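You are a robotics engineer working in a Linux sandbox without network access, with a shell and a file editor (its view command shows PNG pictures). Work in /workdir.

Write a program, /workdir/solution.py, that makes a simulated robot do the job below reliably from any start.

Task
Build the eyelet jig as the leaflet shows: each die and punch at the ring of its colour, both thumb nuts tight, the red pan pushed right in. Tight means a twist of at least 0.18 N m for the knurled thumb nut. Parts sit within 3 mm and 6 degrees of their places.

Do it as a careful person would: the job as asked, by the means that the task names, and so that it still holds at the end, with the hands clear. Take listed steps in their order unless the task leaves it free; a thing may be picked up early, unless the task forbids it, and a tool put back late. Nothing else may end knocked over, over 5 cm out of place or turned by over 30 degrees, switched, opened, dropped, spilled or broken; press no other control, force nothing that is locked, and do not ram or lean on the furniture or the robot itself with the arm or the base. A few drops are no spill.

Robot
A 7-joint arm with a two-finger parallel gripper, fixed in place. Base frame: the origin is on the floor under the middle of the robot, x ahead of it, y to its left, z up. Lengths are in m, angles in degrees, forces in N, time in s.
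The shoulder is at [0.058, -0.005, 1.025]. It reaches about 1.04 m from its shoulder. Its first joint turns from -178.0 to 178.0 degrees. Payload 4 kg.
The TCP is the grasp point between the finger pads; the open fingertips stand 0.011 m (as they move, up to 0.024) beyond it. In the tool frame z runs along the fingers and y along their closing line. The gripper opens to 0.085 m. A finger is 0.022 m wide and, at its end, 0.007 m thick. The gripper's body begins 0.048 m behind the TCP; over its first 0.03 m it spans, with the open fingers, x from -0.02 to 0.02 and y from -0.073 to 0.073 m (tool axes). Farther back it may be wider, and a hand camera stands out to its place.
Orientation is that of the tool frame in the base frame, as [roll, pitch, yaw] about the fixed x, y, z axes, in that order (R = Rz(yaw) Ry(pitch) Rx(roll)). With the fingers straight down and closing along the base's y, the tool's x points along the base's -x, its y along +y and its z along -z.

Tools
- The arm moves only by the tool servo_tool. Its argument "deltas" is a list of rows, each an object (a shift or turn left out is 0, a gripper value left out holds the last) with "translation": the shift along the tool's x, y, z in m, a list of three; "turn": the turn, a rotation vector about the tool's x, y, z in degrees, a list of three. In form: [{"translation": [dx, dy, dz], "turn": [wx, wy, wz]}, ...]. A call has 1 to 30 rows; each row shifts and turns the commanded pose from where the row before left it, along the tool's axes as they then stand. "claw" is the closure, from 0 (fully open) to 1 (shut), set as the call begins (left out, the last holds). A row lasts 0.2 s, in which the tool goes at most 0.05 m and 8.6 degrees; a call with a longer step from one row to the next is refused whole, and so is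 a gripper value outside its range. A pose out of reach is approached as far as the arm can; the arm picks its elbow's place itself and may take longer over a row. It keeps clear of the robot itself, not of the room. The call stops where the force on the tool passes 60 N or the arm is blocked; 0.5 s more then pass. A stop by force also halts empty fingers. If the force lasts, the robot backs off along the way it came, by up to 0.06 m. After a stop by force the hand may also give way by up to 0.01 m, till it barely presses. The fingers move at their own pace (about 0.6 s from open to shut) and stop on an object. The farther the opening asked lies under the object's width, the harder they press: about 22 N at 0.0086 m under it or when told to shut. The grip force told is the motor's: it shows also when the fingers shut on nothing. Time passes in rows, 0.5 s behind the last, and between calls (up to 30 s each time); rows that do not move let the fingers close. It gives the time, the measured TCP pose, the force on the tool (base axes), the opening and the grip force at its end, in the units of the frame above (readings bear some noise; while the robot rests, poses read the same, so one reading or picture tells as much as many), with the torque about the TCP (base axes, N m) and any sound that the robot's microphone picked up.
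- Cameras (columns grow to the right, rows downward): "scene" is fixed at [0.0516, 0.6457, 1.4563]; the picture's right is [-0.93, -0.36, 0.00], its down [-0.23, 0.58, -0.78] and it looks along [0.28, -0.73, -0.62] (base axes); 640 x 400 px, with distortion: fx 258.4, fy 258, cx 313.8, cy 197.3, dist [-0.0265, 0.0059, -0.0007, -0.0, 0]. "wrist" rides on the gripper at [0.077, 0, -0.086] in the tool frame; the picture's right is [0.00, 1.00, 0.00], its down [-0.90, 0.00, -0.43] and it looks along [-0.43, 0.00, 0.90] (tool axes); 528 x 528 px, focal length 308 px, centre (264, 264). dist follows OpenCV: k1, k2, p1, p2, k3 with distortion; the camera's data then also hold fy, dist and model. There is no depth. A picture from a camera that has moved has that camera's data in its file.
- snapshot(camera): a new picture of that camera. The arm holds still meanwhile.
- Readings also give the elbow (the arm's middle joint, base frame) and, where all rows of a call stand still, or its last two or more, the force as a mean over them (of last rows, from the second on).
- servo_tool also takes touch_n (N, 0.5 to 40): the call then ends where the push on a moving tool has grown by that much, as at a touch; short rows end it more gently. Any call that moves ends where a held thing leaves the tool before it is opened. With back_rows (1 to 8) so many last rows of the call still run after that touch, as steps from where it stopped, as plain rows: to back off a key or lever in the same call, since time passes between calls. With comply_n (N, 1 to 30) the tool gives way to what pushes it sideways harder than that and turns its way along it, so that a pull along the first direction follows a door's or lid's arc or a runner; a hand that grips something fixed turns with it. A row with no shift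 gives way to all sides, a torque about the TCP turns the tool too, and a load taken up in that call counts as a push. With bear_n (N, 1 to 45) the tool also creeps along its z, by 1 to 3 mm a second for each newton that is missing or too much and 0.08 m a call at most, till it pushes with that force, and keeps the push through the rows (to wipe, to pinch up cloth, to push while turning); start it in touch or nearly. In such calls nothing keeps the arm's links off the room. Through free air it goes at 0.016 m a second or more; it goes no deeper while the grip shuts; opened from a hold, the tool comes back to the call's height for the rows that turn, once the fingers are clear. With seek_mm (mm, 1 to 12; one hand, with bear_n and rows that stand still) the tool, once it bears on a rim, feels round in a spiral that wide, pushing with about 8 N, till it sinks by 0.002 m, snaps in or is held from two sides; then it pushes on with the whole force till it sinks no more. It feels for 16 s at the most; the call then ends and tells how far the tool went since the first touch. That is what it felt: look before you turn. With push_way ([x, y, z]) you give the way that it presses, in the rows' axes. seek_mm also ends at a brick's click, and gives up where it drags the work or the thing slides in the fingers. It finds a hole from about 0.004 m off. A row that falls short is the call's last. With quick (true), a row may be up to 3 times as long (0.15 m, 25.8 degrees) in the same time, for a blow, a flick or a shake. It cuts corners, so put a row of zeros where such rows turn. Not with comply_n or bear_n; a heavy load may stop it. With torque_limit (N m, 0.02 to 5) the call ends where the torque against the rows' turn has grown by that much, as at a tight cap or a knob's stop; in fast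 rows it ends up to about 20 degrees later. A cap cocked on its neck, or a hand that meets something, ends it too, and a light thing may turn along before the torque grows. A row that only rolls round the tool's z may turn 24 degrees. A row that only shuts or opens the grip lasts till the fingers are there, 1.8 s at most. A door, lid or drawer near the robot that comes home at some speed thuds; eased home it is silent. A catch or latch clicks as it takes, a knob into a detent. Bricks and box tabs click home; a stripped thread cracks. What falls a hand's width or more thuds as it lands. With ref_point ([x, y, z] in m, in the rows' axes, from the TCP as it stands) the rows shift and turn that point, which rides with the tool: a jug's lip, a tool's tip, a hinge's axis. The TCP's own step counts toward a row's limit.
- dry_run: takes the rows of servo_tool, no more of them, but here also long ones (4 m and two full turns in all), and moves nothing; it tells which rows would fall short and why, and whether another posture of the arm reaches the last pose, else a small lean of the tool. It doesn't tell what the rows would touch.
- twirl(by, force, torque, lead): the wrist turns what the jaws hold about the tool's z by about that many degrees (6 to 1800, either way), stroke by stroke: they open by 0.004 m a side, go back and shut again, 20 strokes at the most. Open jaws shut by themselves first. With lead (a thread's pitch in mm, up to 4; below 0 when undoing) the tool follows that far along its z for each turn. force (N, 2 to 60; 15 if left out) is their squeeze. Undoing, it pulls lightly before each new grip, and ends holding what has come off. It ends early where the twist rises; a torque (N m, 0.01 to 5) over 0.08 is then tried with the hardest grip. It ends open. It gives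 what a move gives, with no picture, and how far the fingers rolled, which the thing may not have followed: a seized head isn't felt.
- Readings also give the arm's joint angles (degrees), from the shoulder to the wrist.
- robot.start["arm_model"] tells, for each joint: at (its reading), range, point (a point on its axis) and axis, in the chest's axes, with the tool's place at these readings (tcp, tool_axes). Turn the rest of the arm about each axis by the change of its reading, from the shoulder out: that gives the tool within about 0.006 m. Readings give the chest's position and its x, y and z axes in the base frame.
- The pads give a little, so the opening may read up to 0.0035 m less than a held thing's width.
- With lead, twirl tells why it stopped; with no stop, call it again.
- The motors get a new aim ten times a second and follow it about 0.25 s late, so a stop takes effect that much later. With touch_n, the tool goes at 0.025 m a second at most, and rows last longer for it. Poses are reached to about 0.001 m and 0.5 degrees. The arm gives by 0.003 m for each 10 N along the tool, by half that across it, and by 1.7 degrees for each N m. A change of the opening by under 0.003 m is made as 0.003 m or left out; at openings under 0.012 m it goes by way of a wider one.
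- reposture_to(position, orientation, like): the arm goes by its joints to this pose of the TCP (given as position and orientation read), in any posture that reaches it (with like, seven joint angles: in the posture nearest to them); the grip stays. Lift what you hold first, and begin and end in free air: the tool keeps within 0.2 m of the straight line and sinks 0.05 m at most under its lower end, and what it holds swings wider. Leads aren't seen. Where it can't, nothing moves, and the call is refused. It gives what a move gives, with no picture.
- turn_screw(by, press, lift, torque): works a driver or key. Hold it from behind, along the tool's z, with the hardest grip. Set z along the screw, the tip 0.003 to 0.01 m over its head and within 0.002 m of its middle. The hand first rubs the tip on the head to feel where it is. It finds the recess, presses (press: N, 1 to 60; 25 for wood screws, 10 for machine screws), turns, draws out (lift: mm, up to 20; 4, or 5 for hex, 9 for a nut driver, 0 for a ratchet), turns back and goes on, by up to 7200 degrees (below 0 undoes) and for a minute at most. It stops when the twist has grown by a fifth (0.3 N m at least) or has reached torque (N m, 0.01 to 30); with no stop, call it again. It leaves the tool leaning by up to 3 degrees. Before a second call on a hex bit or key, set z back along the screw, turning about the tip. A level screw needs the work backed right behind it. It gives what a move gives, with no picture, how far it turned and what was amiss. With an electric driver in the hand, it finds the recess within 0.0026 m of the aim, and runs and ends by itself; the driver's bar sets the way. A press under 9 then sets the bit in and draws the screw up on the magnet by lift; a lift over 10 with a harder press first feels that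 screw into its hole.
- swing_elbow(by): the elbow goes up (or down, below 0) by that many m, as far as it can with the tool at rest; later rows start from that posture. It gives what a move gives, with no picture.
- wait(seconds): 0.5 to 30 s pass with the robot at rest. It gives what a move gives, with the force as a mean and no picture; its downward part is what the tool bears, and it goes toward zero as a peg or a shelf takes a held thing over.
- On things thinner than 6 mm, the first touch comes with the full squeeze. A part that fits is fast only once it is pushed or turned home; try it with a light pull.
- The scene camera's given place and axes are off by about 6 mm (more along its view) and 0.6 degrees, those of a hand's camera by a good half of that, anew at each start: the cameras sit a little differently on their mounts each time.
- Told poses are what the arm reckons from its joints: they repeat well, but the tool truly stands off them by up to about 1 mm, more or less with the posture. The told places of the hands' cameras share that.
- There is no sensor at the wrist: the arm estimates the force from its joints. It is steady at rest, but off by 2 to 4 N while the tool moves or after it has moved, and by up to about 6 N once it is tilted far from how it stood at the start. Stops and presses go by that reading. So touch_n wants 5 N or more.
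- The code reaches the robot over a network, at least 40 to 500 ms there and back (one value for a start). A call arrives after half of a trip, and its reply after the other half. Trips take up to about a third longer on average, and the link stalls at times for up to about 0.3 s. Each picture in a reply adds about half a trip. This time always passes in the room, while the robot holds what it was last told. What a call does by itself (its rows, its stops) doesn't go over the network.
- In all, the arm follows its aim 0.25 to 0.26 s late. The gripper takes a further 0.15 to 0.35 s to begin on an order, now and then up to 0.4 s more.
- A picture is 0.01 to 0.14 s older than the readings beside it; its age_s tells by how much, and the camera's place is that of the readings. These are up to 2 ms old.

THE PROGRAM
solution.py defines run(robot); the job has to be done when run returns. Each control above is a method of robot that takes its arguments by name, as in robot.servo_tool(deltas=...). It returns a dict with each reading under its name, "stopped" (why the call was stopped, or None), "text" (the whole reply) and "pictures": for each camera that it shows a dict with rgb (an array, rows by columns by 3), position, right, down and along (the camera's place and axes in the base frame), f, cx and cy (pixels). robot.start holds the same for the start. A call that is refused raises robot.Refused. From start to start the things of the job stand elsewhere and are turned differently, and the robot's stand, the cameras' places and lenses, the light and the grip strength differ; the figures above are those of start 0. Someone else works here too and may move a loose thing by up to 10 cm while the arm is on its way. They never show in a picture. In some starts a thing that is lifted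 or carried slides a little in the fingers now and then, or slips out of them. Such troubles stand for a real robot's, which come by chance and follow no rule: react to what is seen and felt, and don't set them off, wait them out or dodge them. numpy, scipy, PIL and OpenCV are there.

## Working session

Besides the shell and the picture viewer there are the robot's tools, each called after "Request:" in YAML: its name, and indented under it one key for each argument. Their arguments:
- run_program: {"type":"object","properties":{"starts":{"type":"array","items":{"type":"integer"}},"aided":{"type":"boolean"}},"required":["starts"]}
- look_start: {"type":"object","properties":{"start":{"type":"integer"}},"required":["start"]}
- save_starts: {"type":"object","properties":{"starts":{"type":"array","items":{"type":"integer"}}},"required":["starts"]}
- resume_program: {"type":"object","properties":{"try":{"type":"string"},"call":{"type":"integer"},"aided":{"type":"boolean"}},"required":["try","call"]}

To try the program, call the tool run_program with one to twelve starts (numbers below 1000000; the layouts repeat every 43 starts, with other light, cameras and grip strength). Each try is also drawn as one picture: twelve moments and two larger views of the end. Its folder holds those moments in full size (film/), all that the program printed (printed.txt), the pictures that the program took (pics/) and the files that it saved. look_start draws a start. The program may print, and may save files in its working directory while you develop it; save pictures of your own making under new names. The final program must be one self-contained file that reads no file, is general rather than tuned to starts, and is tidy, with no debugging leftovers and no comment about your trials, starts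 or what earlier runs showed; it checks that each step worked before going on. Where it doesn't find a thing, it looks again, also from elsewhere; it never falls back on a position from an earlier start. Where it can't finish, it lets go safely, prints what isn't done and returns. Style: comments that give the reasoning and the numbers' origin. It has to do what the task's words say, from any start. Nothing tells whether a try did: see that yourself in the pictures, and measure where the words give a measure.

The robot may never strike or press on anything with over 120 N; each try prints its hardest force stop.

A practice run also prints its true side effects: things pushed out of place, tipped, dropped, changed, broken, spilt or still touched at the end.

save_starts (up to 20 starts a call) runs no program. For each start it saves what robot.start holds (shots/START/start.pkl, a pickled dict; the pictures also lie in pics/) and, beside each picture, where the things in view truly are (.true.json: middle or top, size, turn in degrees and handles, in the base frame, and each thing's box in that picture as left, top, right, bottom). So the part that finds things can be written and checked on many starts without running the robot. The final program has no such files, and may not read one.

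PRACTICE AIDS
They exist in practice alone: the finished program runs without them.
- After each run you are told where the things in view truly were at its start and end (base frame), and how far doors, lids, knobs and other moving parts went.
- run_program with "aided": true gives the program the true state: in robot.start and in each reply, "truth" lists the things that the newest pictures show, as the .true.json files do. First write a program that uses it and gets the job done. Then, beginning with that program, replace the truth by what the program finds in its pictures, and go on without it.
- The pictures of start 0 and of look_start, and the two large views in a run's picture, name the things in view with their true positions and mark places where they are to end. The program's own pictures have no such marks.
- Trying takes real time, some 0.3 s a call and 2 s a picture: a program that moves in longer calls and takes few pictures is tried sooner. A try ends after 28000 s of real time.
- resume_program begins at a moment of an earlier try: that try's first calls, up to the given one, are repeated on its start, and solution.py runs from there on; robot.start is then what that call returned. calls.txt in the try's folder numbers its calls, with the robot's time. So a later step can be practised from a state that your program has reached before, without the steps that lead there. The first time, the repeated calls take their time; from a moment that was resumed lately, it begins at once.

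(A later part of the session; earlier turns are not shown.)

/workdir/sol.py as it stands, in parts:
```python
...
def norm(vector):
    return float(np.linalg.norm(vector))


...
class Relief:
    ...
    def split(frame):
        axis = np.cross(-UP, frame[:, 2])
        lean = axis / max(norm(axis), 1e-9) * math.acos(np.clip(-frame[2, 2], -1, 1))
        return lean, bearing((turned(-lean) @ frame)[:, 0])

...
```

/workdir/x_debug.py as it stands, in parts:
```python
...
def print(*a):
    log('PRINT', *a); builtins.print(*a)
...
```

Request:
run_program:
  starts: [200,201,202,203,204,205,206,207,208,209,210,211]

```text
start 200: the program ran to its end; ended at 1016 s after 416 calls; force stops 0; side effects: none; picture: runs/030_start200/film.png
truly, at the start (base frame, m): eyelet jig base middle [0.66, 0.1, 0.787], turned -90.0 degrees; slug pan middle [0.531, 0.163, 0.747], turned -71.0 degrees; brass die middle [0.547, 0.169, 0.755], turned 150.0 degrees; brass punch middle [0.668, 0.345, 0.773], turned -20.0 degrees; black die middle [0.601, 0.278, 0.75], turned -34.0 degrees; black punch middle [0.676, 0.215, 0.773], turned -179.0 degrees; guide bridge middle [0.522, -0.087, 0.748], turned 77.0 degrees; spacer tube middle [0.58, 0.069, 0.755], turned -12.0 degrees; spacer tube middle [0.684, -0.035, 0.755], turned -50.0 degrees; knurled thumb nut middle [0.513, 0.056, 0.747], turned 30.0 degrees; knurled thumb nut middle [0.673, -0.132, 0.747], turned -175.0 degrees; red collar template middle [0.446, 0.479, 0.752], turned -65.0 degrees; large pocket template middle [0.527, 0.48, 0.752], turned 10.0 degrees
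truly, at the end (base frame, m): eyelet jig base middle [0.66, 0.1, 0.787], turned -90.0 degrees; slug pan middle [0.654, 0.099, 0.753], turned -90.0 degrees; brass die middle [0.672, 0.119, 0.775], turned 152.0 degrees; brass punch middle [0.671, 0.119, 0.819], turned -36.0 degrees; black die middle [0.672, 0.081, 0.775], turned -64.0 degrees; black punch middle [0.672, 0.08, 0.819], turned 165.0 degrees; guide bridge middle [0.672, 0.1, 0.814], turned 90.0 degrees; spacer tube middle [0.672, 0.035, 0.791], turned -13.0 degrees; spacer tube middle [0.672, 0.166, 0.791], turned -36.0 degrees; knurled thumb nut middle [0.672, 0.034, 0.829], turned 4.0 degrees; knurled thumb nut middle [0.672, 0.166, 0.829], turned -171.0 degrees; eyelet jig leaflet middle [0.846, 0.073, 0.88], turned -91.0 degrees; punch block middle [0.672, 0.275, 0.752], turned -90.0 degrees; tension disc middle [0.601, -0.23, 0.761], turned 90.0 degrees; tension disc middle [0.653, -0.23, 0.761], turned 90.0 degrees; disc peg board middle [0.627, -0.255, 0.753], turned -90.0 degrees
The jig is built.

start 201: the program ran to its end; ended at 998 s after 385 calls; force stops 0; side effects: none; picture: runs/030_start201/film.png
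truly, at the start (base frame, m): eyelet jig base middle [0.61, 0.15, 0.787], turned -90.0 degrees; slug pan middle [0.487, 0.236, 0.747], turned 113.0 degrees; brass die middle [0.514, 0.319, 0.75], turned 83.0 degrees; brass punch middle [0.685, 0.351, 0.773], turned -81.0 degrees; black die middle [0.523, 0.365, 0.75], turned -89.0 degrees; black punch middle [0.651, 0.265, 0.773], turned 96.0 degrees; guide bridge middle [0.501, 0.043, 0.748], turned -90.0 degrees; spacer tube middle [0.462, 0.159, 0.755], turned 63.0 degrees; spacer tube middle [0.592, -0.054, 0.755], turned -55.0 degrees; knurled thumb nut middle [0.657, -0.009, 0.747], turned -150.0 degrees; knurled thumb nut middle [0.561, -0.109, 0.747], turned -139.0 degrees; red collar template middle [0.396, 0.529, 0.752], turned -65.0 degrees; large pocket template middle [0.477, 0.53, 0.752], turned 10.0 degrees; small pocket template middle [0.557, 0.53, 0.752], turned -165.0 degrees
truly, at the end (base frame, m): eyelet jig base middle [0.61, 0.15, 0.787], turned -90.0 degrees; slug pan middle [0.603, 0.149, 0.753], turned -90.0 degrees; brass die middle [0.622, 0.169, 0.775], turned 68.0 degrees; brass punch middle [0.622, 0.169, 0.819], turned -96.0 degrees; black die middle [0.622, 0.131, 0.775], turned -120.0 degrees; black punch middle [0.622, 0.13, 0.819], turned 81.0 degrees; guide bridge middle [0.622, 0.15, 0.814], turned -90.0 degrees; spacer tube middle [0.623, 0.084, 0.791], turned 47.0 degrees; spacer tube middle [0.622, 0.216, 0.791], turned -23.0 degrees; knurled thumb nut middle [0.622, 0.216, 0.829], turned -165.0 degrees; knurled thumb nut middle [0.622, 0.084, 0.829], turned -146.0 degrees; eyelet jig leaflet middle [0.808, 0.165, 0.88], turned -90.0 degrees; punch block middle [0.622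, 0.325, 0.752], turned -90.0 degrees; tension disc middle [0.603, -0.18, 0.761], turned 90.0 degrees; disc peg board middle [0.577, -0.205, 0.753], turned -90.0 degrees; tension disc middle [0.603, -0.23, 0.758], turned 90.0 degrees
Setback: stopped in row 10: the held thing left the tool
The jig is built.

start 202: the program ran to its end; ended at 1018 s after 396 calls; force stops 0; side effects: none; picture: runs/030_start202/film.png
truly, at the start (base frame, m): eyelet jig base middle [0.71, 0.15, 0.787], turned -90.0 degrees; slug pan middle [0.586, 0.292, 0.747], turned -97.0 degrees; brass die middle [0.643, 0.306, 0.75], turned 149.0 degrees; brass punch middle [0.76, 0.398, 0.773], turned 72.0 degrees; black die middle [0.631, 0.4, 0.75], turned -152.0 degrees; black punch middle [0.748, 0.3, 0.778], turned -90.0 degrees; guide bridge middle [0.548, 0.029, 0.748], turned -79.0 degrees; spacer tube middle [0.532, 0.222, 0.755], turned -150.0 degrees; spacer tube middle [0.617, 0.171, 0.755], turned 85.0 degrees; knurled thumb nut middle [0.642, -0.065, 0.747], turned 1.0 degrees; knurled thumb nut middle [0.767, -0.033, 0.747], turned 148.0 degrees; tension disc middle [0.599, -0.18, 0.761], turned 90.0 degrees; tension disc middle [0.599, -0.23, 0.758], turned 90.0 degrees; tension disc middle [0.651, -0.18, 0.761], turned 90.0 degrees; tension disc middle [0.651, -0.23, 0.758], turned 90.0 degrees; tension disc middle [0.703, -0.18, 0.761], turned 90.0 degrees
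truly, at the end (base frame, m): eyelet jig base middle [0.677, 0.132, 0.787], turned -80.0 degrees; slug pan middle [0.671, 0.131, 0.753], turned -79.0 degrees; brass die middle [0.685, 0.153, 0.775], turned -117.0 degrees; brass punch middle [0.686, 0.152, 0.819], turned 83.0 degrees; black die middle [0.692, 0.116, 0.775], turned -171.0 degrees; black punch middle [0.693, 0.115, 0.819], turned -64.0 degrees; guide bridge middle [0.689, 0.133, 0.814], turned -79.0 degrees; spacer tube middle [0.7, 0.069, 0.791], turned -170.0 degrees; spacer tube middle [0.677, 0.199, 0.791], turned 81.0 degrees; knurled thumb nut middle [0.701, 0.069, 0.829], turned -12.0 degrees; knurled thumb nut middle [0.677, 0.199, 0.829], turned 144.0 degrees; eyelet jig leaflet middle [0.895, 0.149, 0.88], turned -92.0 degrees; punch block middle [0.722, 0.325, 0.752], turned -90.0 degrees; tension disc middle [0.599, -0.18, 0.761], turned 90.0 degrees; disc peg board middle [0.677, -0.205, 0.753], turned -90.0 degrees; tension disc middle [0.599, -0.23, 0.758], turned 90.0 degrees
The jig is built.

start 203: the program ran to its end; ended at 1053 s after 418 calls; force stops 0; side effects: none; picture: runs/030_start203/film.png
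truly, at the start (base frame, m): eyelet jig base middle [0.56, 0.15, 0.787], turned -90.0 degrees; slug pan middle [0.42, 0.274, 0.747], turned -105.0 degrees; brass die middle [0.465, 0.355, 0.75], turned -77.0 degrees; brass punch middle [0.635, 0.4, 0.773], turned 136.0 degrees; black die middle [0.503, 0.355, 0.75], turned 9.0 degrees; black punch middle [0.637, 0.304, 0.773], turned 134.0 degrees; guide bridge middle [0.407, 0.087, 0.748], turned -71.0 degrees; spacer tube middle [0.508, -0.023, 0.755], turned 15.0 degrees; spacer tube middle [0.653, -0.131, 0.755], turned 179.0 degrees; knurled thumb nut middle [0.558, 0.01, 0.747], turned -51.0 degrees; knurled thumb nut middle [0.588, -0.042, 0.747], turned 103.0 degrees; tension disc middle [0.501, -0.18, 0.761], turned 90.0 degrees; tension disc middle [0.449, -0.18, 0.761], turned 90.0 degrees; tension disc middle [0.553, -0.18, 0.761], turned 90.0 degrees; eyelet jig leaflet middle [0.756, 0.15, 0.88], turned -90.0 degrees; tension disc middle [0.605, -0.18, 0.761], turned 90.0 degrees
truly, at the end (base frame, m): eyelet jig base middle [0.56, 0.15, 0.787], turned -90.0 degrees; slug pan middle [0.554, 0.149, 0.753], turned -90.0 degrees; brass die middle [0.572, 0.17, 0.775], turned -47.0 degrees; brass punch middle [0.571, 0.168, 0.819], turned 121.0 degrees; black die middle [0.572, 0.131, 0.775], turned -21.0 degrees; black punch middle [0.572, 0.131, 0.819], turned 119.0 degrees; guide bridge middle [0.571, 0.15, 0.814], turned -90.0 degrees; spacer tube middle [0.572, 0.084, 0.791], turned 31.0 degrees; spacer tube middle [0.572, 0.217, 0.791], turned -136.0 degrees; knurled thumb nut middle [0.572, 0.084, 0.829], turned -59.0 degrees; knurled thumb nut middle [0.572, 0.216, 0.829], turned 113.0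 degrees; eyelet jig leaflet middle [0.756, 0.15, 0.88], turned -90.0 degrees; punch block middle [0.556, 0.301, 0.752], turned -88.0 degrees; tension disc middle [0.501, -0.18, 0.761], turned 90.0 degrees; tension disc middle [0.553, -0.18, 0.761], turned 90.0 degrees; tension disc middle [0.449, -0.18, 0.761], turned 90.0 degrees
Setback: the die is not in its seat
The jig is built.

start 204: the program ran to its end; ended at 1070 s after 402 calls; force stops 0; side effects: none; picture: runs/030_start204/film.png
truly, at the start (base frame, m): eyelet jig base middle [0.71, 0.05, 0.787], turned -90.0 degrees; slug pan middle [0.576, 0.15, 0.747], turned 134.0 degrees; brass die middle [0.653, 0.203, 0.75], turned 94.0 degrees; brass punch middle [0.708, 0.284, 0.773], turned 104.0 degrees; black die middle [0.594, 0.286, 0.75], turned -79.0 degrees; black punch middle [0.748, 0.2, 0.778], turned -90.0 degrees; guide bridge middle [0.577, -0.118, 0.748], turned -87.0 degrees; spacer tube middle [0.631, -0.036, 0.755], turned 99.0 degrees; spacer tube middle [0.705, -0.141, 0.755], turned 153.0 degrees; knurled thumb nut middle [0.698, -0.094, 0.747], turned -172.0 degrees; knurled thumb nut middle [0.731, -0.205, 0.747], turned -141.0 degrees; tension disc middle [0.599, -0.28, 0.761], turned 90.0 degrees; tension disc middle [0.599, -0.33, 0.758], turned 90.0 degrees; tension disc middle [0.651, -0.28, 0.761], turned 90.0 degrees; tension disc middle [0.651, -0.33, 0.758], turned 90.0 degrees; tension disc middle [0.703, -0.28, 0.761], turned 90.0 degrees
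truly, at the end (base frame, m): eyelet jig base middle [0.71, 0.05, 0.787], turned -90.0 degrees; slug pan middle [0.704, 0.049, 0.753], turned -90.0 degrees; brass die middle [0.722, 0.069, 0.775], turned 49.0 degrees; brass punch middle [0.722, 0.069, 0.819], turned 89.0 degrees; black die middle [0.722, 0.031, 0.775], turned -109.0 degrees; black punch middle [0.722, 0.031, 0.819], turned -105.0 degrees; guide bridge middle [0.722, 0.049, 0.814], turned -90.0 degrees; spacer tube middle [0.722, -0.016, 0.791], turned 99.0 degrees; spacer tube middle [0.722, 0.116, 0.791], turned 177.0 degrees; knurled thumb nut middle [0.722, -0.016, 0.829], turned 175.0 degrees; knurled thumb nut middle [0.722, 0.116, 0.829], turned -134.0 degrees; eyelet jig leaflet middle [0.883, 0.023, 0.88], turned -92.0 degrees; punch block middle [0.722, 0.225, 0.752], turned -90.0 degrees; tension disc middle [0.651, -0.28, 0.761], turned 90.0 degrees; tension disc middle [0.703, -0.28, 0.761], turned 90.0 degrees; tension disc middle [0.599, -0.28, 0.761], turned 90.0 degrees
Setback: stopped in row 15: the held thing left the tool
The jig is built.

start 205: the program ran to its end; ended at 983 s after 364 calls; force stops 0; side effects: none; picture: runs/030_start205/film.png
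truly, at the start (base frame, m): eyelet jig base middle [0.66, 0.1, 0.787], turned -90.0 degrees; slug pan middle [0.538, 0.137, 0.747], turned 101.0 degrees; brass die middle [0.65, 0.215, 0.75], turned 133.0 degrees; brass punch middle [0.736, 0.283, 0.773], turned 132.0 degrees; black die middle [0.666, 0.345, 0.75], turned 34.0 degrees; black punch middle [0.745, 0.184, 0.773], turned 93.0 degrees; guide bridge middle [0.534, -0.009, 0.748], turned -79.0 degrees; spacer tube middle [0.631, -0.089, 0.755], turned 87.0 degrees; spacer tube middle [0.651, -0.043, 0.755], turned -92.0 degrees; knurled thumb nut middle [0.598, -0.033, 0.747], turned -105.0 degrees; knurled thumb nut middle [0.515, -0.16, 0.747], turned 89.0 degrees; red collar template middle [0.446, 0.479, 0.752], turned -65.0 degrees; large pocket template middle [0.527, 0.48, 0.752], turned 10.0 degrees; punch block middle [0.672, 0.275, 0.752], turned -90.0 degrees; small pocket template middle [0.607, 0.48, 0.752], turned -165.0 degrees; cuff template middle [0.687, 0.48, 0.752], turned -82.0 degrees
truly, at the end (base frame, m): eyelet jig base middle [0.66, 0.1, 0.787], turned -90.0 degrees; slug pan middle [0.654, 0.101, 0.753], turned -90.0 degrees; brass die middle [0.672, 0.119, 0.775], turned 118.0 degrees; brass punch middle [0.671, 0.119, 0.819], turned 102.0 degrees; black die middle [0.672, 0.081, 0.775], turned 20.0 degrees; black punch middle [0.672, 0.081, 0.819], turned 91.0 degrees; guide bridge middle [0.672, 0.1, 0.814], turned -90.0 degrees; spacer tube middle [0.672, 0.035, 0.791], turned 102.0 degrees; spacer tube middle [0.672, 0.166, 0.791], turned -77.0 degrees; knurled thumb nut middle [0.672, 0.166, 0.829], turned -118.0 degrees; knurled thumb nut middle [0.672, 0.034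, 0.829], turned 76.0 degrees; eyelet jig leaflet middle [0.856, 0.1, 0.88], turned -90.0 degrees; punch block middle [0.672, 0.275, 0.752], turned -90.0 degrees; tension disc middle [0.601, -0.23, 0.761], turned 90.0 degrees; tension disc middle [0.653, -0.23, 0.761], turned 90.0 degrees; tension disc middle [0.549, -0.23, 0.761], turned 90.0 degrees
Setback: the pan is not where it was
The jig is built.

start 206: the program ran to its end; ended at 929 s after 355 calls; force stops 0; side effects: none; picture: runs/030_start206/film.png
truly, at the start (base frame, m): eyelet jig base middle [0.56, 0.0, 0.787], turned -90.0 degrees; slug pan middle [0.417, 0.064, 0.747], turned -91.0 degrees; brass die middle [0.509, 0.125, 0.75], turned -61.0 degrees; brass punch middle [0.547, 0.252, 0.773], turned 149.0 degrees; black die middle [0.503, 0.173, 0.75], turned 58.0 degrees; black punch middle [0.64, 0.112, 0.773], turned -40.0 degrees; guide bridge middle [0.457, -0.106, 0.748], turned 90.0 degrees; spacer tube middle [0.392, -0.055, 0.755], turned 15.0 degrees; spacer tube middle [0.417, -0.249, 0.755], turned -126.0 degrees; knurled thumb nut middle [0.611, -0.191, 0.747], turned -117.0 degrees; knurled thumb nut middle [0.525, -0.252, 0.747], turned 25.0 degrees; eyelet jig leaflet middle [0.759, -0.005, 0.88], turned -90.0 degrees; punch block middle [0.572, 0.175, 0.752], turned -90.0 degrees; tension disc middle [0.501, -0.33, 0.761], turned 90.0 degrees; tension disc middle [0.449, -0.33, 0.761], turned 90.0 degrees; tension disc middle [0.553, -0.33, 0.761], turned 90.0 degrees
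truly, at the end (base frame, m): eyelet jig base middle [0.56, 0.0, 0.787], turned -90.0 degrees; slug pan middle [0.554, 0.001, 0.753], turned -90.0 degrees; brass die middle [0.572, 0.019, 0.775], turned -17.0 degrees; brass punch middle [0.572, 0.019, 0.819], turned 119.0 degrees; black die middle [0.572, -0.019, 0.775], turned 13.0 degrees; black punch middle [0.572, -0.019, 0.819], turned -55.0 degrees; guide bridge middle [0.572, 0.001, 0.814], turned 90.0 degrees; spacer tube middle [0.572, -0.066, 0.791], turned 16.0 degrees; spacer tube middle [0.571, 0.066, 0.791], turned -82.0 degrees; knurled thumb nut middle [0.572, 0.066, 0.829], turned -118.0 degrees; knurled thumb nut middle [0.572, -0.066, 0.829], turned 10.0 degrees; eyelet jig leaflet middle [0.759, -0.005, 0.88], turned -90.0 degrees; punch block middle [0.572, 0.175, 0.752], turned -90.0 degrees; tension disc middle [0.501, -0.33, 0.761], turned 90.0 degrees; tension disc middle [0.553, -0.33, 0.761], turned 90.0 degrees; tension disc middle [0.449, -0.33, 0.761], turned 90.0 degrees
The jig is built.

start 207: the program ran to its end; ended at 1249 s after 424 calls; force stops 0; side effects: none; picture: runs/030_start207/film.png
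truly, at the start (base frame, m): eyelet jig base middle [0.71, 0.05, 0.787], turned -90.0 degrees; slug pan middle [0.568, 0.038, 0.747], turned -80.0 degrees; brass die middle [0.739, 0.164, 0.75], turned -179.0 degrees; brass punch middle [0.794, 0.239, 0.773], turned 118.0 degrees; black die middle [0.639, 0.281, 0.75], turned 0.0 degrees; black punch middle [0.791, 0.17, 0.773], turned 22.0 degrees; guide bridge middle [0.645, -0.149, 0.748], turned -62.0 degrees; spacer tube middle [0.805, -0.196, 0.755], turned 87.0 degrees; spacer tube middle [0.559, -0.024, 0.755], turned 169.0 degrees; knurled thumb nut middle [0.792, -0.07, 0.747], turned -84.0 degrees; knurled thumb nut middle [0.731, -0.194, 0.747], turned 90.0 degrees; tension disc middle [0.599, -0.28, 0.761], turned 90.0 degrees; tension disc middle [0.599, -0.33, 0.758], turned 90.0 degrees; tension disc middle [0.651, -0.28, 0.761], turned 90.0 degrees; tension disc middle [0.651, -0.33, 0.758], turned 90.0 degrees
truly, at the end (base frame, m): eyelet jig base middle [0.71, 0.05, 0.787], turned -90.0 degrees; slug pan middle [0.704, 0.05, 0.753], turned -90.0 degrees; brass die middle [0.722, 0.069, 0.775], turned 149.0 degrees; brass punch middle [0.722, 0.069, 0.819], turned 118.0 degrees; black die middle [0.722, 0.031, 0.775], turned -30.0 degrees; black punch middle [0.722, 0.032, 0.819], turned 52.0 degrees; guide bridge middle [0.722, 0.05, 0.814], turned -90.0 degrees; spacer tube middle [0.722, 0.117, 0.791], turned 119.0 degrees; spacer tube middle [0.722, -0.015, 0.791], turned 169.0 degrees; knurled thumb nut middle [0.722, 0.116, 0.829], turned -111.0 degrees; knurled thumb nut middle [0.722, -0.016, 0.829], turned 78.0 degrees; eyelet jig leaflet middle [0.906, 0.05, 0.88], turned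 -90.0 degrees; punch block middle [0.722, 0.225, 0.752], turned -90.0 degrees; tension disc middle [0.651, -0.28, 0.761], turned 90.0 degrees; tension disc middle [0.599, -0.28, 0.761], turned 90.0 degrees; disc peg board middle [0.677, -0.305, 0.753], turned -90.0 degrees
Setback: something is under the brass die
The jig is built.

start 208: the program ran to its end; ended at 1292 s after 545 calls; force stops 0; side effects: none; picture: runs/030_start208/film.png
truly, at the start (base frame, m): eyelet jig base middle [0.325, 0.467, 0.787], turned -45.0 degrees; slug pan middle [0.172, 0.434, 0.747], turned 174.0 degrees; brass die middle [0.134, 0.529, 0.75], turned 101.0 degrees; brass punch middle [0.213, 0.687, 0.773], turned -61.0 degrees; black die middle [0.128, 0.625, 0.75], turned -156.0 degrees; black punch middle [0.28, 0.592, 0.773], turned -166.0 degrees; guide bridge middle [0.385, 0.325, 0.748], turned 57.0 degrees; spacer tube middle [0.538, 0.334, 0.755], turned 28.0 degrees; spacer tube middle [0.4, 0.505, 0.755], turned 152.0 degrees; knurled thumb nut middle [0.504, 0.276, 0.747], turned 43.0 degrees; knurled thumb nut middle [0.439, 0.271, 0.747], turned -70.0 degrees; punch block middle [0.192, 0.611, 0.752], turned -42.0 degrees; eyelet jig leaflet middle [0.459, 0.602, 0.88], turned -45.0 degrees; large pocket template middle [-0.037, 0.641, 0.752], turned 55.0 degrees
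truly, at the end (base frame, m): eyelet jig base middle [0.325, 0.467, 0.787], turned -45.0 degrees; slug pan middle [0.321, 0.463, 0.753], turned -45.0 degrees; brass die middle [0.32, 0.489, 0.775], turned 101.0 degrees; brass punch middle [0.32, 0.488, 0.819], turned -61.0 degrees; black die middle [0.347, 0.462, 0.775], turned 174.0 degrees; black punch middle [0.347, 0.462, 0.819], turned -151.0 degrees; guide bridge middle [0.334, 0.476, 0.814], turned 135.0 degrees; spacer tube middle [0.38, 0.428, 0.791], turned 58.0 degrees; spacer tube middle [0.287, 0.521, 0.791], turned 168.0 degrees; knurled thumb nut middle [0.287, 0.522, 0.829], turned 56.0 degrees; knurled thumb nut middle [0.381, 0.429, 0.829], turned -96.0 degrees; eyelet jig leaflet middle [0.459, 0.602, 0.88], turned -45.0 degrees; punch block middle [0.192, 0.611, 0.752], turned -42.0 degrees; tension disc middle [0.517, 0.192, 0.761], turned 135.0 degrees; tension disc middle [0.554, 0.228, 0.761], turned 135.0 degrees; tension disc middle [0.48, 0.155, 0.761], turned 135.0 degrees
Setback: the pan does not go in
Setback: stopped in row 10: the held thing left the tool
Setback: stopped in row 1: the held thing left the tool
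The jig is built.

start 209: the program ran to its end; ended at 956 s after 353 calls; force stops 0; side effects: none; picture: runs/030_start209/film.png
truly, at the start (base frame, m): eyelet jig base middle [0.56, 0.05, 0.787], turned -90.0 degrees; slug pan middle [0.43, 0.085, 0.747], turned -175.0 degrees; brass die middle [0.48, 0.181, 0.75], turned -54.0 degrees; brass punch middle [0.679, 0.242, 0.773], turned -54.0 degrees; black die middle [0.473, 0.26, 0.75], turned -165.0 degrees; black punch middle [0.594, 0.195, 0.778], turned -93.0 degrees; guide bridge middle [0.472, -0.16, 0.748], turned -108.0 degrees; spacer tube middle [0.545, -0.127, 0.755], turned 136.0 degrees; spacer tube middle [0.469, -0.021, 0.755], turned 32.0 degrees; knurled thumb nut middle [0.607, -0.114, 0.747], turned 56.0 degrees; knurled thumb nut middle [0.596, -0.224, 0.747], turned -20.0 degrees; punch block middle [0.569, 0.221, 0.752], turned -93.0 degrees; large pocket template middle [0.427, 0.43, 0.752], turned 10.0 degrees; small pocket template middle [0.507, 0.43, 0.752], turned -165.0 degrees; red collar template middle [0.346, 0.429, 0.752], turned -65.0 degrees; cuff template middle [0.587, 0.43, 0.752], turned -82.0 degrees
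truly, at the end (base frame, m): eyelet jig base middle [0.56, 0.05, 0.787], turned -90.0 degrees; slug pan middle [0.555, 0.051, 0.753], turned -90.0 degrees; brass die middle [0.572, 0.07, 0.775], turned -69.0 degrees; brass punch middle [0.572, 0.069, 0.819], turned -69.0 degrees; black die middle [0.572, 0.031, 0.775], turned 164.0 degrees; black punch middle [0.572, 0.03, 0.819], turned -108.0 degrees; guide bridge middle [0.572, 0.05, 0.814], turned -90.0 degrees; spacer tube middle [0.573, 0.116, 0.791], turned 166.0 degrees; spacer tube middle [0.572, -0.015, 0.791], turned 31.0 degrees; knurled thumb nut middle [0.572, -0.016, 0.829], turned 42.0 degrees; knurled thumb nut middle [0.572, 0.116, 0.829], turned -2.0 degrees; eyelet jig leaflet middle [0.734, -0.027, 0.88], turned -91.0 degrees; punch block middle [0.569, 0.221, 0.752], turned -93.0 degrees; tension disc middle [0.501, -0.28, 0.761], turned 90.0 degrees; tension disc middle [0.553, -0.28, 0.761], turned 90.0 degrees; tension disc middle [0.449, -0.28, 0.761], turned 90.0 degrees
The jig is built.

start 210: the program ran to its end; ended at 1044 s after 402 calls; force stops 0; side effects: none; picture: runs/030_start210/film.png
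truly, at the start (base frame, m): eyelet jig base middle [0.61, 0.2, 0.787], turned -90.0 degrees; slug pan middle [0.497, 0.311, 0.747], turned -81.0 degrees; brass die middle [0.525, 0.333, 0.754], turned -175.0 degrees; brass punch middle [0.699, 0.334, 0.773], turned -80.0 degrees; black die middle [0.586, 0.437, 0.75], turned 28.0 degrees; black punch middle [0.689, 0.244, 0.773], turned -78.0 degrees; guide bridge middle [0.509, 0.113, 0.748], turned 92.0 degrees; spacer tube middle [0.692, 0.081, 0.755], turned 171.0 degrees; spacer tube middle [0.694, 0.152, 0.755], turned -19.0 degrees; knurled thumb nut middle [0.62, 0.035, 0.747], turned -83.0 degrees; knurled thumb nut middle [0.509, -0.012, 0.747], turned 139.0 degrees; tension disc middle [0.499, -0.13, 0.761], turned 90.0 degrees; tension disc middle [0.551, -0.13, 0.761], turned 90.0 degrees; tension disc middle [0.603, -0.13, 0.761], turned 90.0 degrees; tension disc middle [0.655, -0.13, 0.761], turned 90.0 degrees; tension disc middle [0.499, -0.18, 0.758], turned 90.0 degrees
truly, at the end (base frame, m): eyelet jig base middle [0.61, 0.2, 0.787], turned -90.0 degrees; slug pan middle [0.604, 0.201, 0.753], turned -90.0 degrees; brass die middle [0.623, 0.22, 0.775], turned 170.0 degrees; brass punch middle [0.623, 0.219, 0.819], turned -96.0 degrees; black die middle [0.623, 0.181, 0.775], turned 13.0 degrees; black punch middle [0.622, 0.181, 0.819], turned -109.0 degrees; guide bridge middle [0.622, 0.201, 0.814], turned 90.0 degrees; spacer tube middle [0.622, 0.135, 0.791], turned 170.0 degrees; spacer tube middle [0.623, 0.266, 0.791], turned -5.0 degrees; knurled thumb nut middle [0.622, 0.266, 0.829], turned -107.0 degrees; knurled thumb nut middle [0.622, 0.134, 0.829], turned 131.0 degrees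; eyelet jig leaflet middle [0.809, 0.229, 0.88], turned -90.0 degrees; punch block middle [0.622, 0.375, 0.752], turned -90.0 degrees; tension disc middle [0.551, -0.13, 0.761], turned 90.0 degrees; tension disc middle [0.603, -0.13, 0.761], turned 90.0 degrees; tension disc middle [0.499, -0.13, 0.761], turned 90.0 degrees
The jig is built.

start 211: the program ran to its end; ended at 1131 s after 452 calls; force stops 0; side effects: none; picture: runs/030_start211/film.png
truly, at the start (base frame, m): eyelet jig base middle [0.71, 0.1, 0.787], turned -90.0 degrees; slug pan middle [0.6, 0.221, 0.747], turned 86.0 degrees; brass die middle [0.649, 0.253, 0.75], turned -68.0 degrees; brass punch middle [0.796, 0.296, 0.773], turned -17.0 degrees; black die middle [0.644, 0.297, 0.75], turned 41.0 degrees; black punch middle [0.782, 0.229, 0.773], turned 42.0 degrees; guide bridge middle [0.578, -0.089, 0.748], turned 93.0 degrees; spacer tube middle [0.591, 0.091, 0.755], turned 33.0 degrees; spacer tube middle [0.607, 0.159, 0.755], turned -32.0 degrees; knurled thumb nut middle [0.751, -0.037, 0.747], turned 58.0 degrees; knurled thumb nut middle [0.635, -0.08, 0.747], turned 170.0 degrees; red collar template middle [0.496, 0.479, 0.752], turned -65.0 degrees; large pocket template middle [0.577, 0.48, 0.752], turned 10.0 degrees; small pocket template middle [0.657, 0.48, 0.752], turned -165.0 degrees
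truly, at the end (base frame, m): eyelet jig base middle [0.71, 0.1, 0.787], turned -90.0 degrees; slug pan middle [0.704, 0.101, 0.753], turned -90.0 degrees; brass die middle [0.722, 0.12, 0.775], turned -129.0 degrees; brass punch middle [0.722, 0.119, 0.819], turned -103.0 degrees; black die middle [0.722, 0.082, 0.775], turned 31.0 degrees; black punch middle [0.723, 0.081, 0.819], turned 27.0 degrees; guide bridge middle [0.722, 0.1, 0.814], turned 90.0 degrees; spacer tube middle [0.722, 0.035, 0.791], turned 34.0 degrees; spacer tube middle [0.722, 0.166, 0.791], turned -32.0 degrees; knurled thumb nut middle [0.722, 0.166, 0.829], turned 43.0 degrees; knurled thumb nut middle [0.722, 0.034, 0.829], turned 153.0 degrees; eyelet jig leaflet middle [0.907, 0.13, 0.88], turned -90.0 degrees; punch block middle [0.722, 0.275, 0.752], turned -90.0 degrees; tension disc middle [0.651, -0.23, 0.761], turned 90.0 degrees; tension disc middle [0.599, -0.23, 0.761], turned 90.0 degrees; disc peg board middle [0.677, -0.255, 0.753], turned -90.0 degrees
Setback: the spacer is not where it was
Setback: the brass punch does not go in
The jig is built.
```

```bash
cd /workdir && ls runs/030_start208 runs/030_start208/film | head -40; grep -n twirl runs/030_start208/calls.txt | head -20; grep -h "twirl\|twist" runs/029_start199/log.txt | cut -c1-260 | head -12
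```

```text
runs/030_start208:
calls.txt
film
film.png
pics
printed.txt
solution.py

runs/030_start208/film:
00_0s.png
01_39s.png
02_64s.png
03_148s.png
04_194s.png
05_298s.png
06_370s.png
07_512s.png
08_637s.png
09_947s.png
10_1136s.png
11_1292s.png
422:422 814.0 s twirl
427:427 889.4 s twirl
429:429 929.0 s twirl
434:434 947.2 s twirl
475:475 1063.7 s twirl
477:477 1136.4 s twirl
479:479 1176.8 s twirl
481:481 1192.0 s twirl
 600.8        ! [572.5 215.7 847.3] F [-1.6, -0.2, 0.7] ['fingers rolled: 637.0', 'strokes: 6', 'stopped: the twist at the wrist rose to the torque asked for']
 848.0        ! [572.   84.7 847.1] F [-1.3, -0.6, 0.9] ['fingers rolled: 470.0', 'strokes: 5', 'stopped: the twist at the wrist rose to the torque asked for']
```

View /workdir/runs/030_start208/film.png

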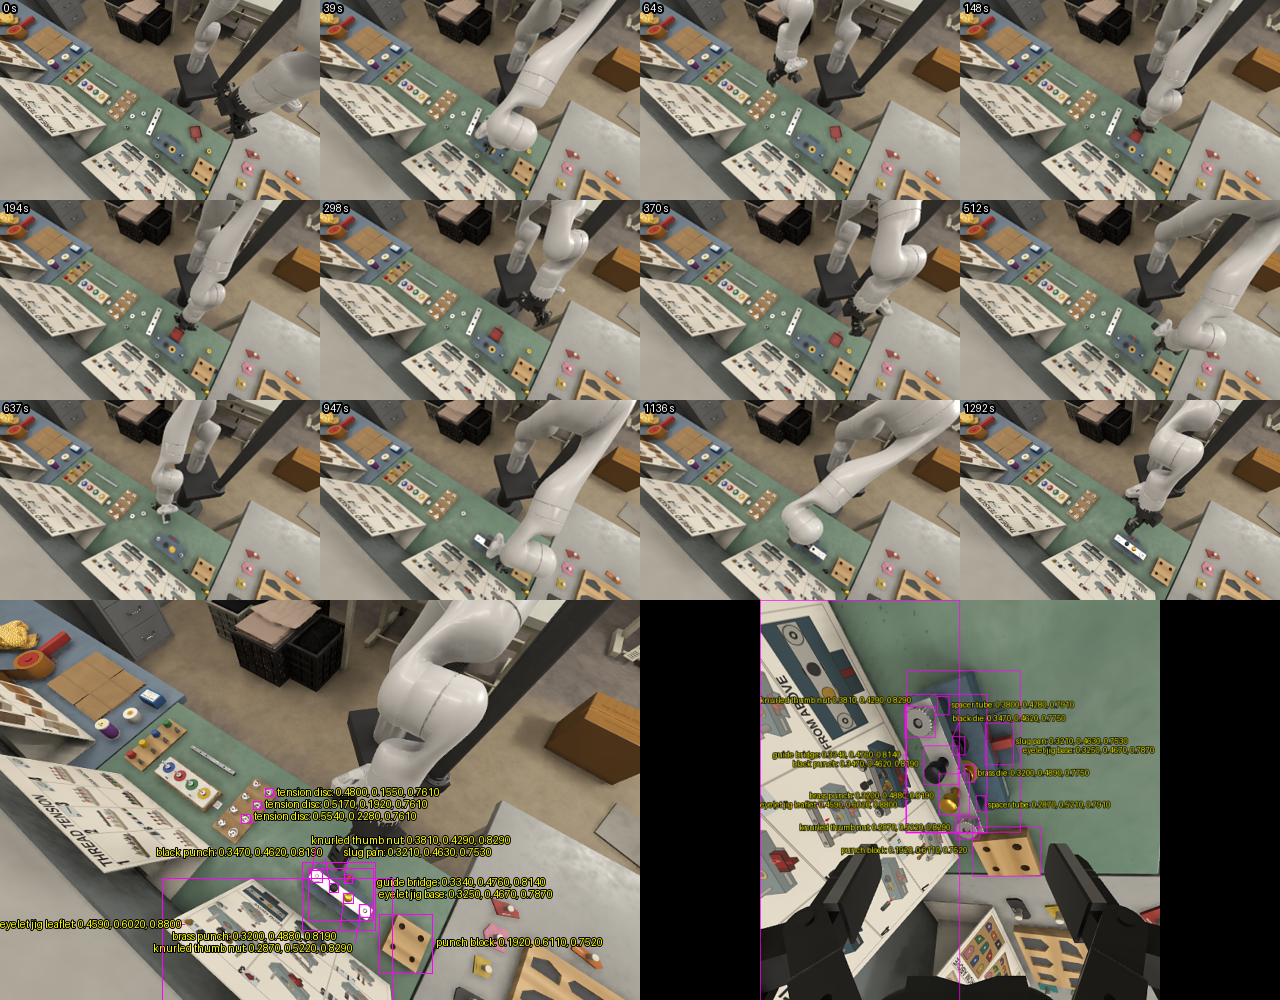

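```bash
cd /workdir && cat > /tmp/chk.py <<'EOF'
import numpy as np
# start: base(x,y,yaw), pan(x,y,yaw), brass die, brass punch, black die, black punch, bridge(x,y,yaw), spacers, nuts
E={200:[(.66,.1,-90),(.654,.099,-90),(.672,.119),(.671,.119),(.672,.081),(.672,.08),(.672,.1,90),(.672,.035),(.672,.166),(.672,.034),(.672,.166)],
201:[(.61,.15,-90),(.603,.149,-90),(.622,.169),(.622,.169),(.622,.131),(.622,.13),(.622,.15,-90),(.623,.084),(.622,.216),(.622,.216),(.622,.084)],
202:[(.677,.132,-80),(.671,.131,-79),(.685,.153),(.686,.152),(.692,.116),(.693,.115),(.689,.133,-79),(.7,.069),(.677,.199),(.701,.069),(.677,.199)],
203:[(.56,.15,-90),(.554,.149,-90),(.572,.17),(.571,.168),(.572,.131),(.572,.131),(.571,.15,-90),(.572,.084),(.572,.217),(.572,.084),(.572,.216)],
204:[(.71,.05,-90),(.704,.049,-90),(.722,.069),(.722,.069),(.722,.031),(.722,.031),(.722,.049,-90),(.722,-.016),(.722,.116),(.722,-.016),(.722,.116)],
205:[(.66,.1,-90),(.654,.101,-90),(.672,.119),(.671,.119),(.672,.081),(.672,.081),(.672,.1,-90),(.672,.035),(.672,.166),(.672,.166),(.672,.034)],
206:[(.56,0,-90),(.554,.001,-90),(.572,.019),(.572,.019),(.572,-.019),(.572,-.019),(.572,.001,90),(.572,-.066),(.571,.066),(.572,.066),(.572,-.066)],
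207:[(.71,.05,-90),(.704,.05,-90),(.722,.069),(.722,.069),(.722,.031),(.722,.032),(.722,.05,-90),(.722,.117),(.722,-.015),(.722,.116),(.722,-.016)],
208:[(.325,.467,-45),(.321,.463,-45),(.32,.489),(.32,.488),(.347,.462),(.347,.462),(.334,.476,135),(.38,.428),(.287,.521),(.287,.522),(.381,.429)],
209:[(.56,.05,-90),(.555,.051,-90),(.572,.07),(.572,.069),(.572,.031),(.572,.03),(.572,.05,-90),(.573,.116),(.572,-.015),(.572,-.016),(.572,.116)],
210:[(.61,.2,-90),(.604,.201,-90),(.623,.22),(.623,.219),(.623,.181),(.622,.181),(.622,.201,90),(.622,.135),(.623,.266),(.622,.266),(.622,.134)],
211:[(.71,.1,-90),(.704,.101,-90),(.722,.12),(.722,.119),(.722,.082),(.723,.081),(.722,.1,90),(.722,.035),(.722,.166),(.722,.166),(.722,.034)]}
for s,e in E.items():
    a=np.radians(e[0][2]); R=np.array([[np.cos(a),-np.sin(a)],[np.sin(a),np.cos(a)]])
    L=[(np.array(q[:2])-e[0][:2])@R*1000-(0,12.25) for q in e[1:]]
    want=[(0,-17.55),(-19,0),(-19,0),(19,0),(19,0),(0,0)]+[(66*np.sign(l[0]),0) for l in L[6:]]
    err=[np.linalg.norm(l-w) for l,w in zip(L,want)]
    print(s,'worst mm %.1f'%max(err),'pan yaw',e[1][2]-e[0][2],'bridge yaw',(e[6][2]-e[0][2]+90)%180-90,'two studs',L[6][0]*L[7][0]<0 and L[8][0]*L[9][0]<0)
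EOF
python3 /tmp/chk.py; for s in $(seq 200 211); do echo -n "$s twirls $(grep -c twirl runs/030_start$s/calls.txt); "; done; echo
python3 - <<'EOF'
import glob,cv2,numpy as np
T=[]
for s in range(200,212):
    f=sorted(glob.glob(f'/workdir/runs/030_start{s}/pics/*wrist*.png'))
    im=cv2.imread(f[-2])[60:380,104:424].copy(); cv2.putText(im,str(s),(5,20),0,0.6,(0,255,255),2); T.append(im)
cv2.imwrite('/workdir/pics/final_ends.png',np.vstack([np.hstack(T[i:i+4]) for i in (0,4,8)]))
EOF
```

```text
200 worst mm 1.2 pan yaw 0 bridge yaw 0 two studs True
201 worst mm 2.0 pan yaw 0 bridge yaw 0 two studs True
202 worst mm 1.1 pan yaw 1 bridge yaw 1 two studs True
203 worst mm 1.6 pan yaw 0 bridge yaw 0 two studs True
204 worst mm 1.2 pan yaw 0 bridge yaw 0 two studs True
205 worst mm 1.2 pan yaw 0 bridge yaw 0 two studs True
206 worst mm 1.3 pan yaw 0 bridge yaw 0 two studs True
207 worst mm 1.0 pan yaw 0 bridge yaw 0 two studs True
208 worst mm 1.3 pan yaw 0 bridge yaw 0 two studs True
209 worst mm 1.0 pan yaw 0 bridge yaw 0 two studs True
210 worst mm 1.2 pan yaw 0 bridge yaw 0 two studs True
211 worst mm 1.2 pan yaw 0 bridge yaw 0 two studs True
200 twirls 8; 201 twirls 8; 202 twirls 8; 203 twirls 9; 204 twirls 8; 205 twirls 8; 206 twirls 8; 207 twirls 8; 208 twirls 8; 209 twirls 8; 210 twirls 8; 211 twirls 8; 
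```

View /workdir/pics/final_ends.png

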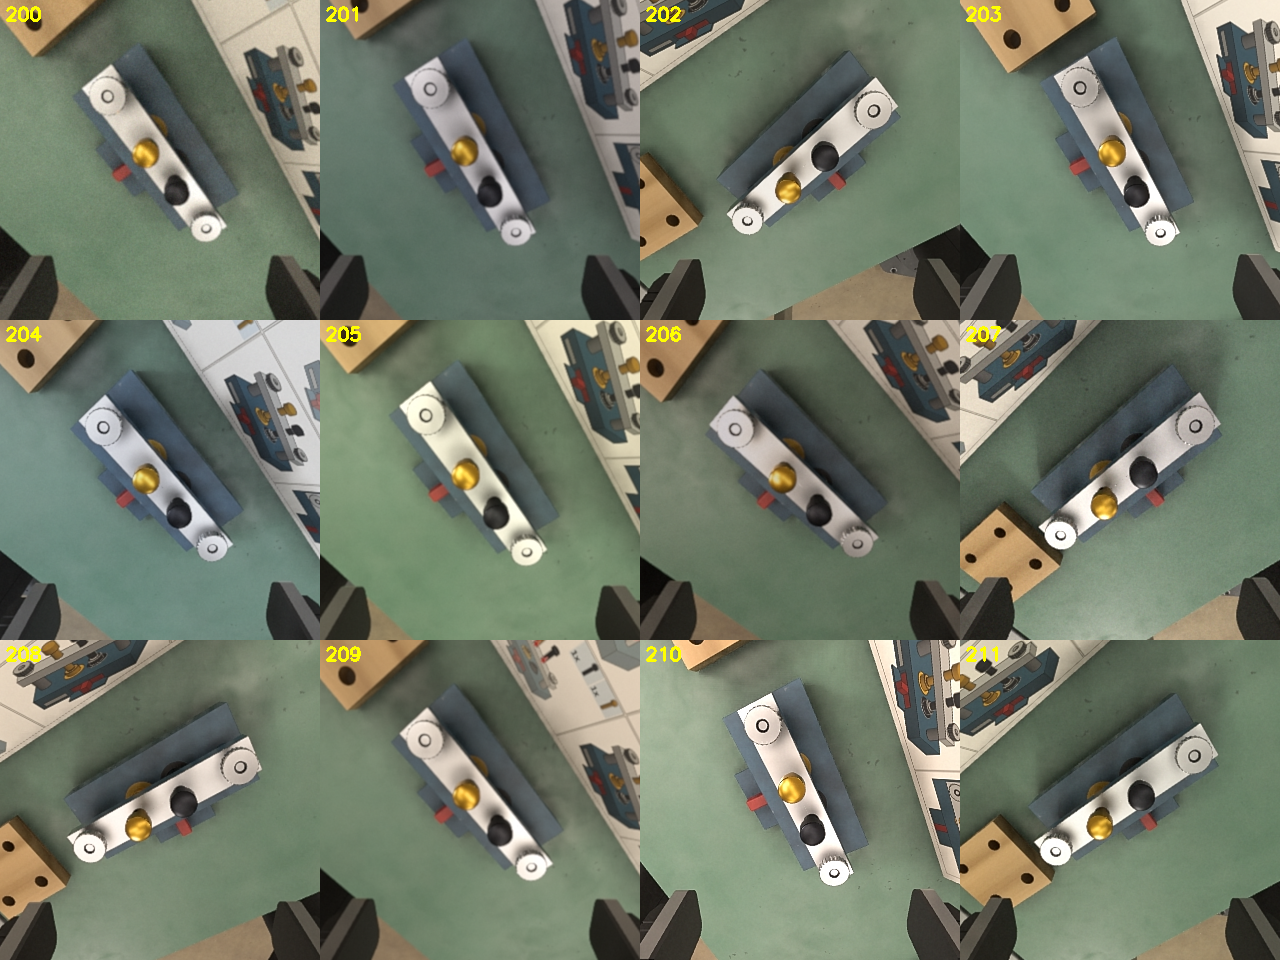

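```bash
cd /workdir && for s in 203 207; do echo == $s; ls runs/030_start$s/pics/*wrist*.png | sed 's/.*\///; s/_wrist.png//' | tr '\n' ' '; echo; grep snapshot runs/030_start$s/calls.txt | awk '{printf "%s@%d ", $1, $2}'; echo; done | cut -c1-900
```

```text
== 203
000 005 007 010 014 018 028 030 033 035 038 041 043 045 049 052 056 064 068 079 083 094 099 110 117 126 131 142 145 147 151 153 161 170 175 185 191 193 195 199 202 215 222 228 232 243 246 254 257 265 270 281 286 294 300 306 311 319 322 348 351 358 361 372 375 405 408 416 421 431 434 441 444 454 458 460 462 464 
4@6 6@11 8@15 11@20 14@26 22@40 24@42 26@44 28@46 30@49 32@55 34@58 36@60 39@63 42@67 45@105 52@112 55@118 65@134 68@143 78@153 82@161 92@173 98@191 106@199 110@207 120@218 123@223 125@228 128@234 130@238 137@257 145@265 149@277 159@289 164@298 166@303 168@307 171@313 174@319 186@333 192@347 198@353 202@364 212@379 215@385 222@392 225@398 232@411 237@422 247@432 252@440 260@451 265@462 271@469 275@478 283@487 286@493 308@703 311@708 318@716 321@721 331@732 334@737 361@966 364@971 372@980 376@988 386@1002 389@1007 396@1014 399@1022 409@1036 412@1039 414@1044 416@1048 418@1053 
== 207
000 005 008 010 013 016 027 029 032 034 037 040 042 045 047 050 054 064 067 073 086 090 098 102 114 119 130 135 147 149 153 155 160 171 175 186 190 192 195 199 202 213 216 227 230 240 244 255 258 265 269 276 282 289 292 303 306 317 321 330 334 357 360 368 372 386 389 412 415 425 428 438 441 451 454 464 467 470 472 474 
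4@6 6@11 8@16 10@21 12@26 20@45 22@48 24@51 26@54 28@57 30@64 32@67 34@70 36@73 38@76 41@115 49@126 52@132 57@138 68@157 71@172 78@182 81@191 92@207 96@228 106@242 110@250 121@270 123@276 126@283 128@288 132@315 142@328 146@341 156@355 159@364 161@369 164@376 167@384 170@399 180@412 183@419 193@434 196@442 205@455 209@466 219@485 222@493 229@503 232@511 239@526 244@540 251@550 254@559 264@576 267@584 277@597 281@608 290@621 293@628 313@852 316@860 324@871 327@879 341@903 344@910 364@1133 367@1139 377@1152 380@1161 389@1180 392@1185 402@1199 405@1207 415@1225 418@1232 420@1238 422@1243 424@1248 
```

```bash
cd /workdir && python3 - <<'EOF'
import cv2,numpy as np
T=[]
for s,ns in ((203,'131 142 145 147 151 153'),(207,'119 130 135 147 149 153')):
    row=[]
    for n in ns.split():
        im=cv2.resize(cv2.imread(f'runs/030_start{s}/pics/{n}_wrist.png')[100:480,74:454],(250,250),interpolation=cv2.INTER_AREA); cv2.putText(im,f'{s}/{n}',(5,20),0,0.6,(0,255,255),2); row.append(im)
    T.append(np.hstack(row))
cv2.imwrite('pics/setbacks.png',np.vstack(T))
EOF
```

```text
(no output)
```

View /workdir/pics/setbacks.png

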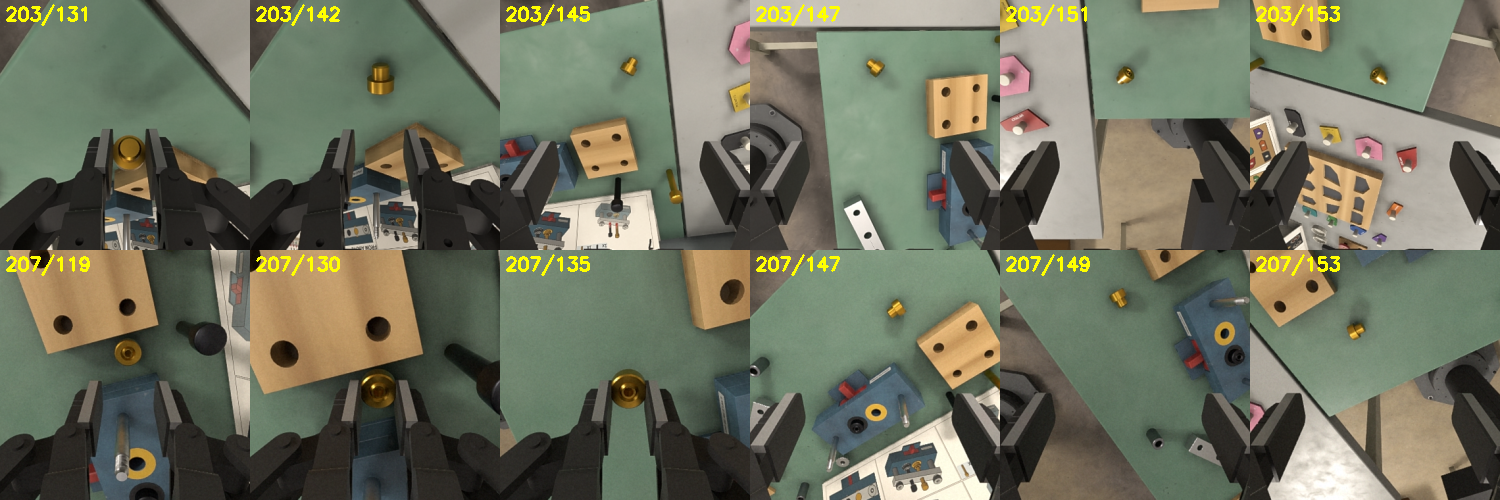

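```bash
cd /workdir && python3 - <<'EOF'
import cv2,numpy as np
T=[]
for s,ns in ((203,'185 191 193 195 199 202'),(203,'215 222 228 232 243 246')):
    row=[]
    for n in ns.split():
        im=cv2.resize(cv2.imread(f'runs/030_start{s}/pics/{n}_wrist.png')[100:480,74:454],(250,250),interpolation=cv2.INTER_AREA); cv2.putText(im,f'{s}/{n}',(5,20),0,0.6,(0,255,255),2); row.append(im)
    T.append(np.hstack(row))
cv2.imwrite('pics/setbacks2.png',np.vstack(T))
EOF
md5sum solution.py runs/030_start2{00,11}/solution.py
```

```text
a5fd58556103b60ee1519e72068378a5  solution.py
a5fd58556103b60ee1519e72068378a5  runs/030_start200/solution.py
a5fd58556103b60ee1519e72068378a5  runs/030_start211/solution.py
```

View /workdir/pics/setbacks2.png

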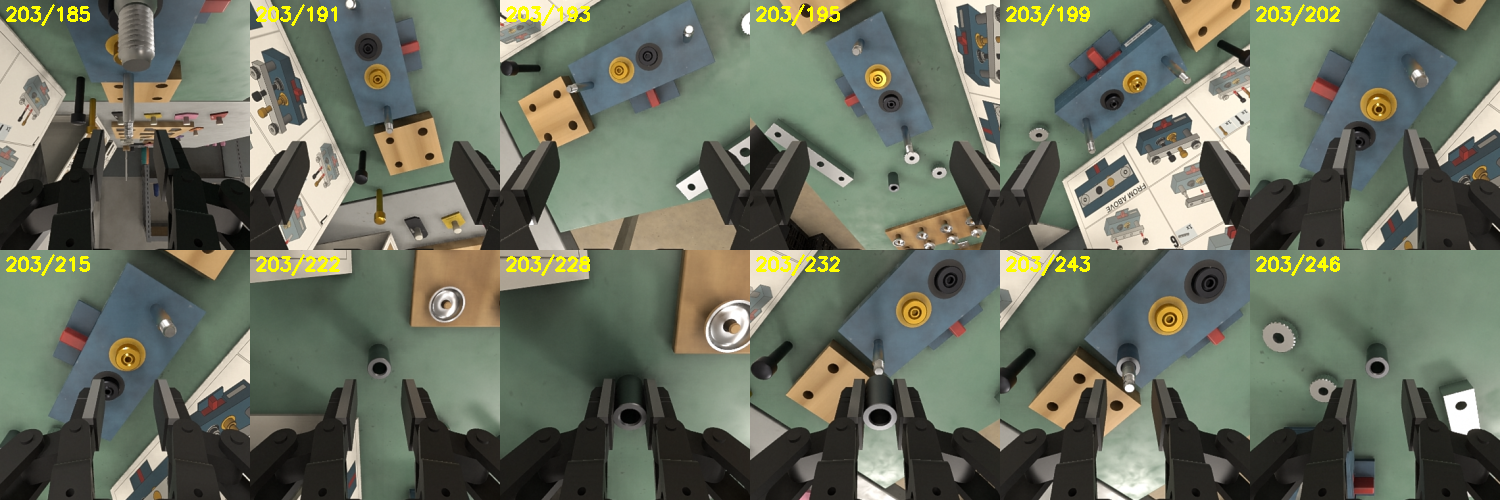

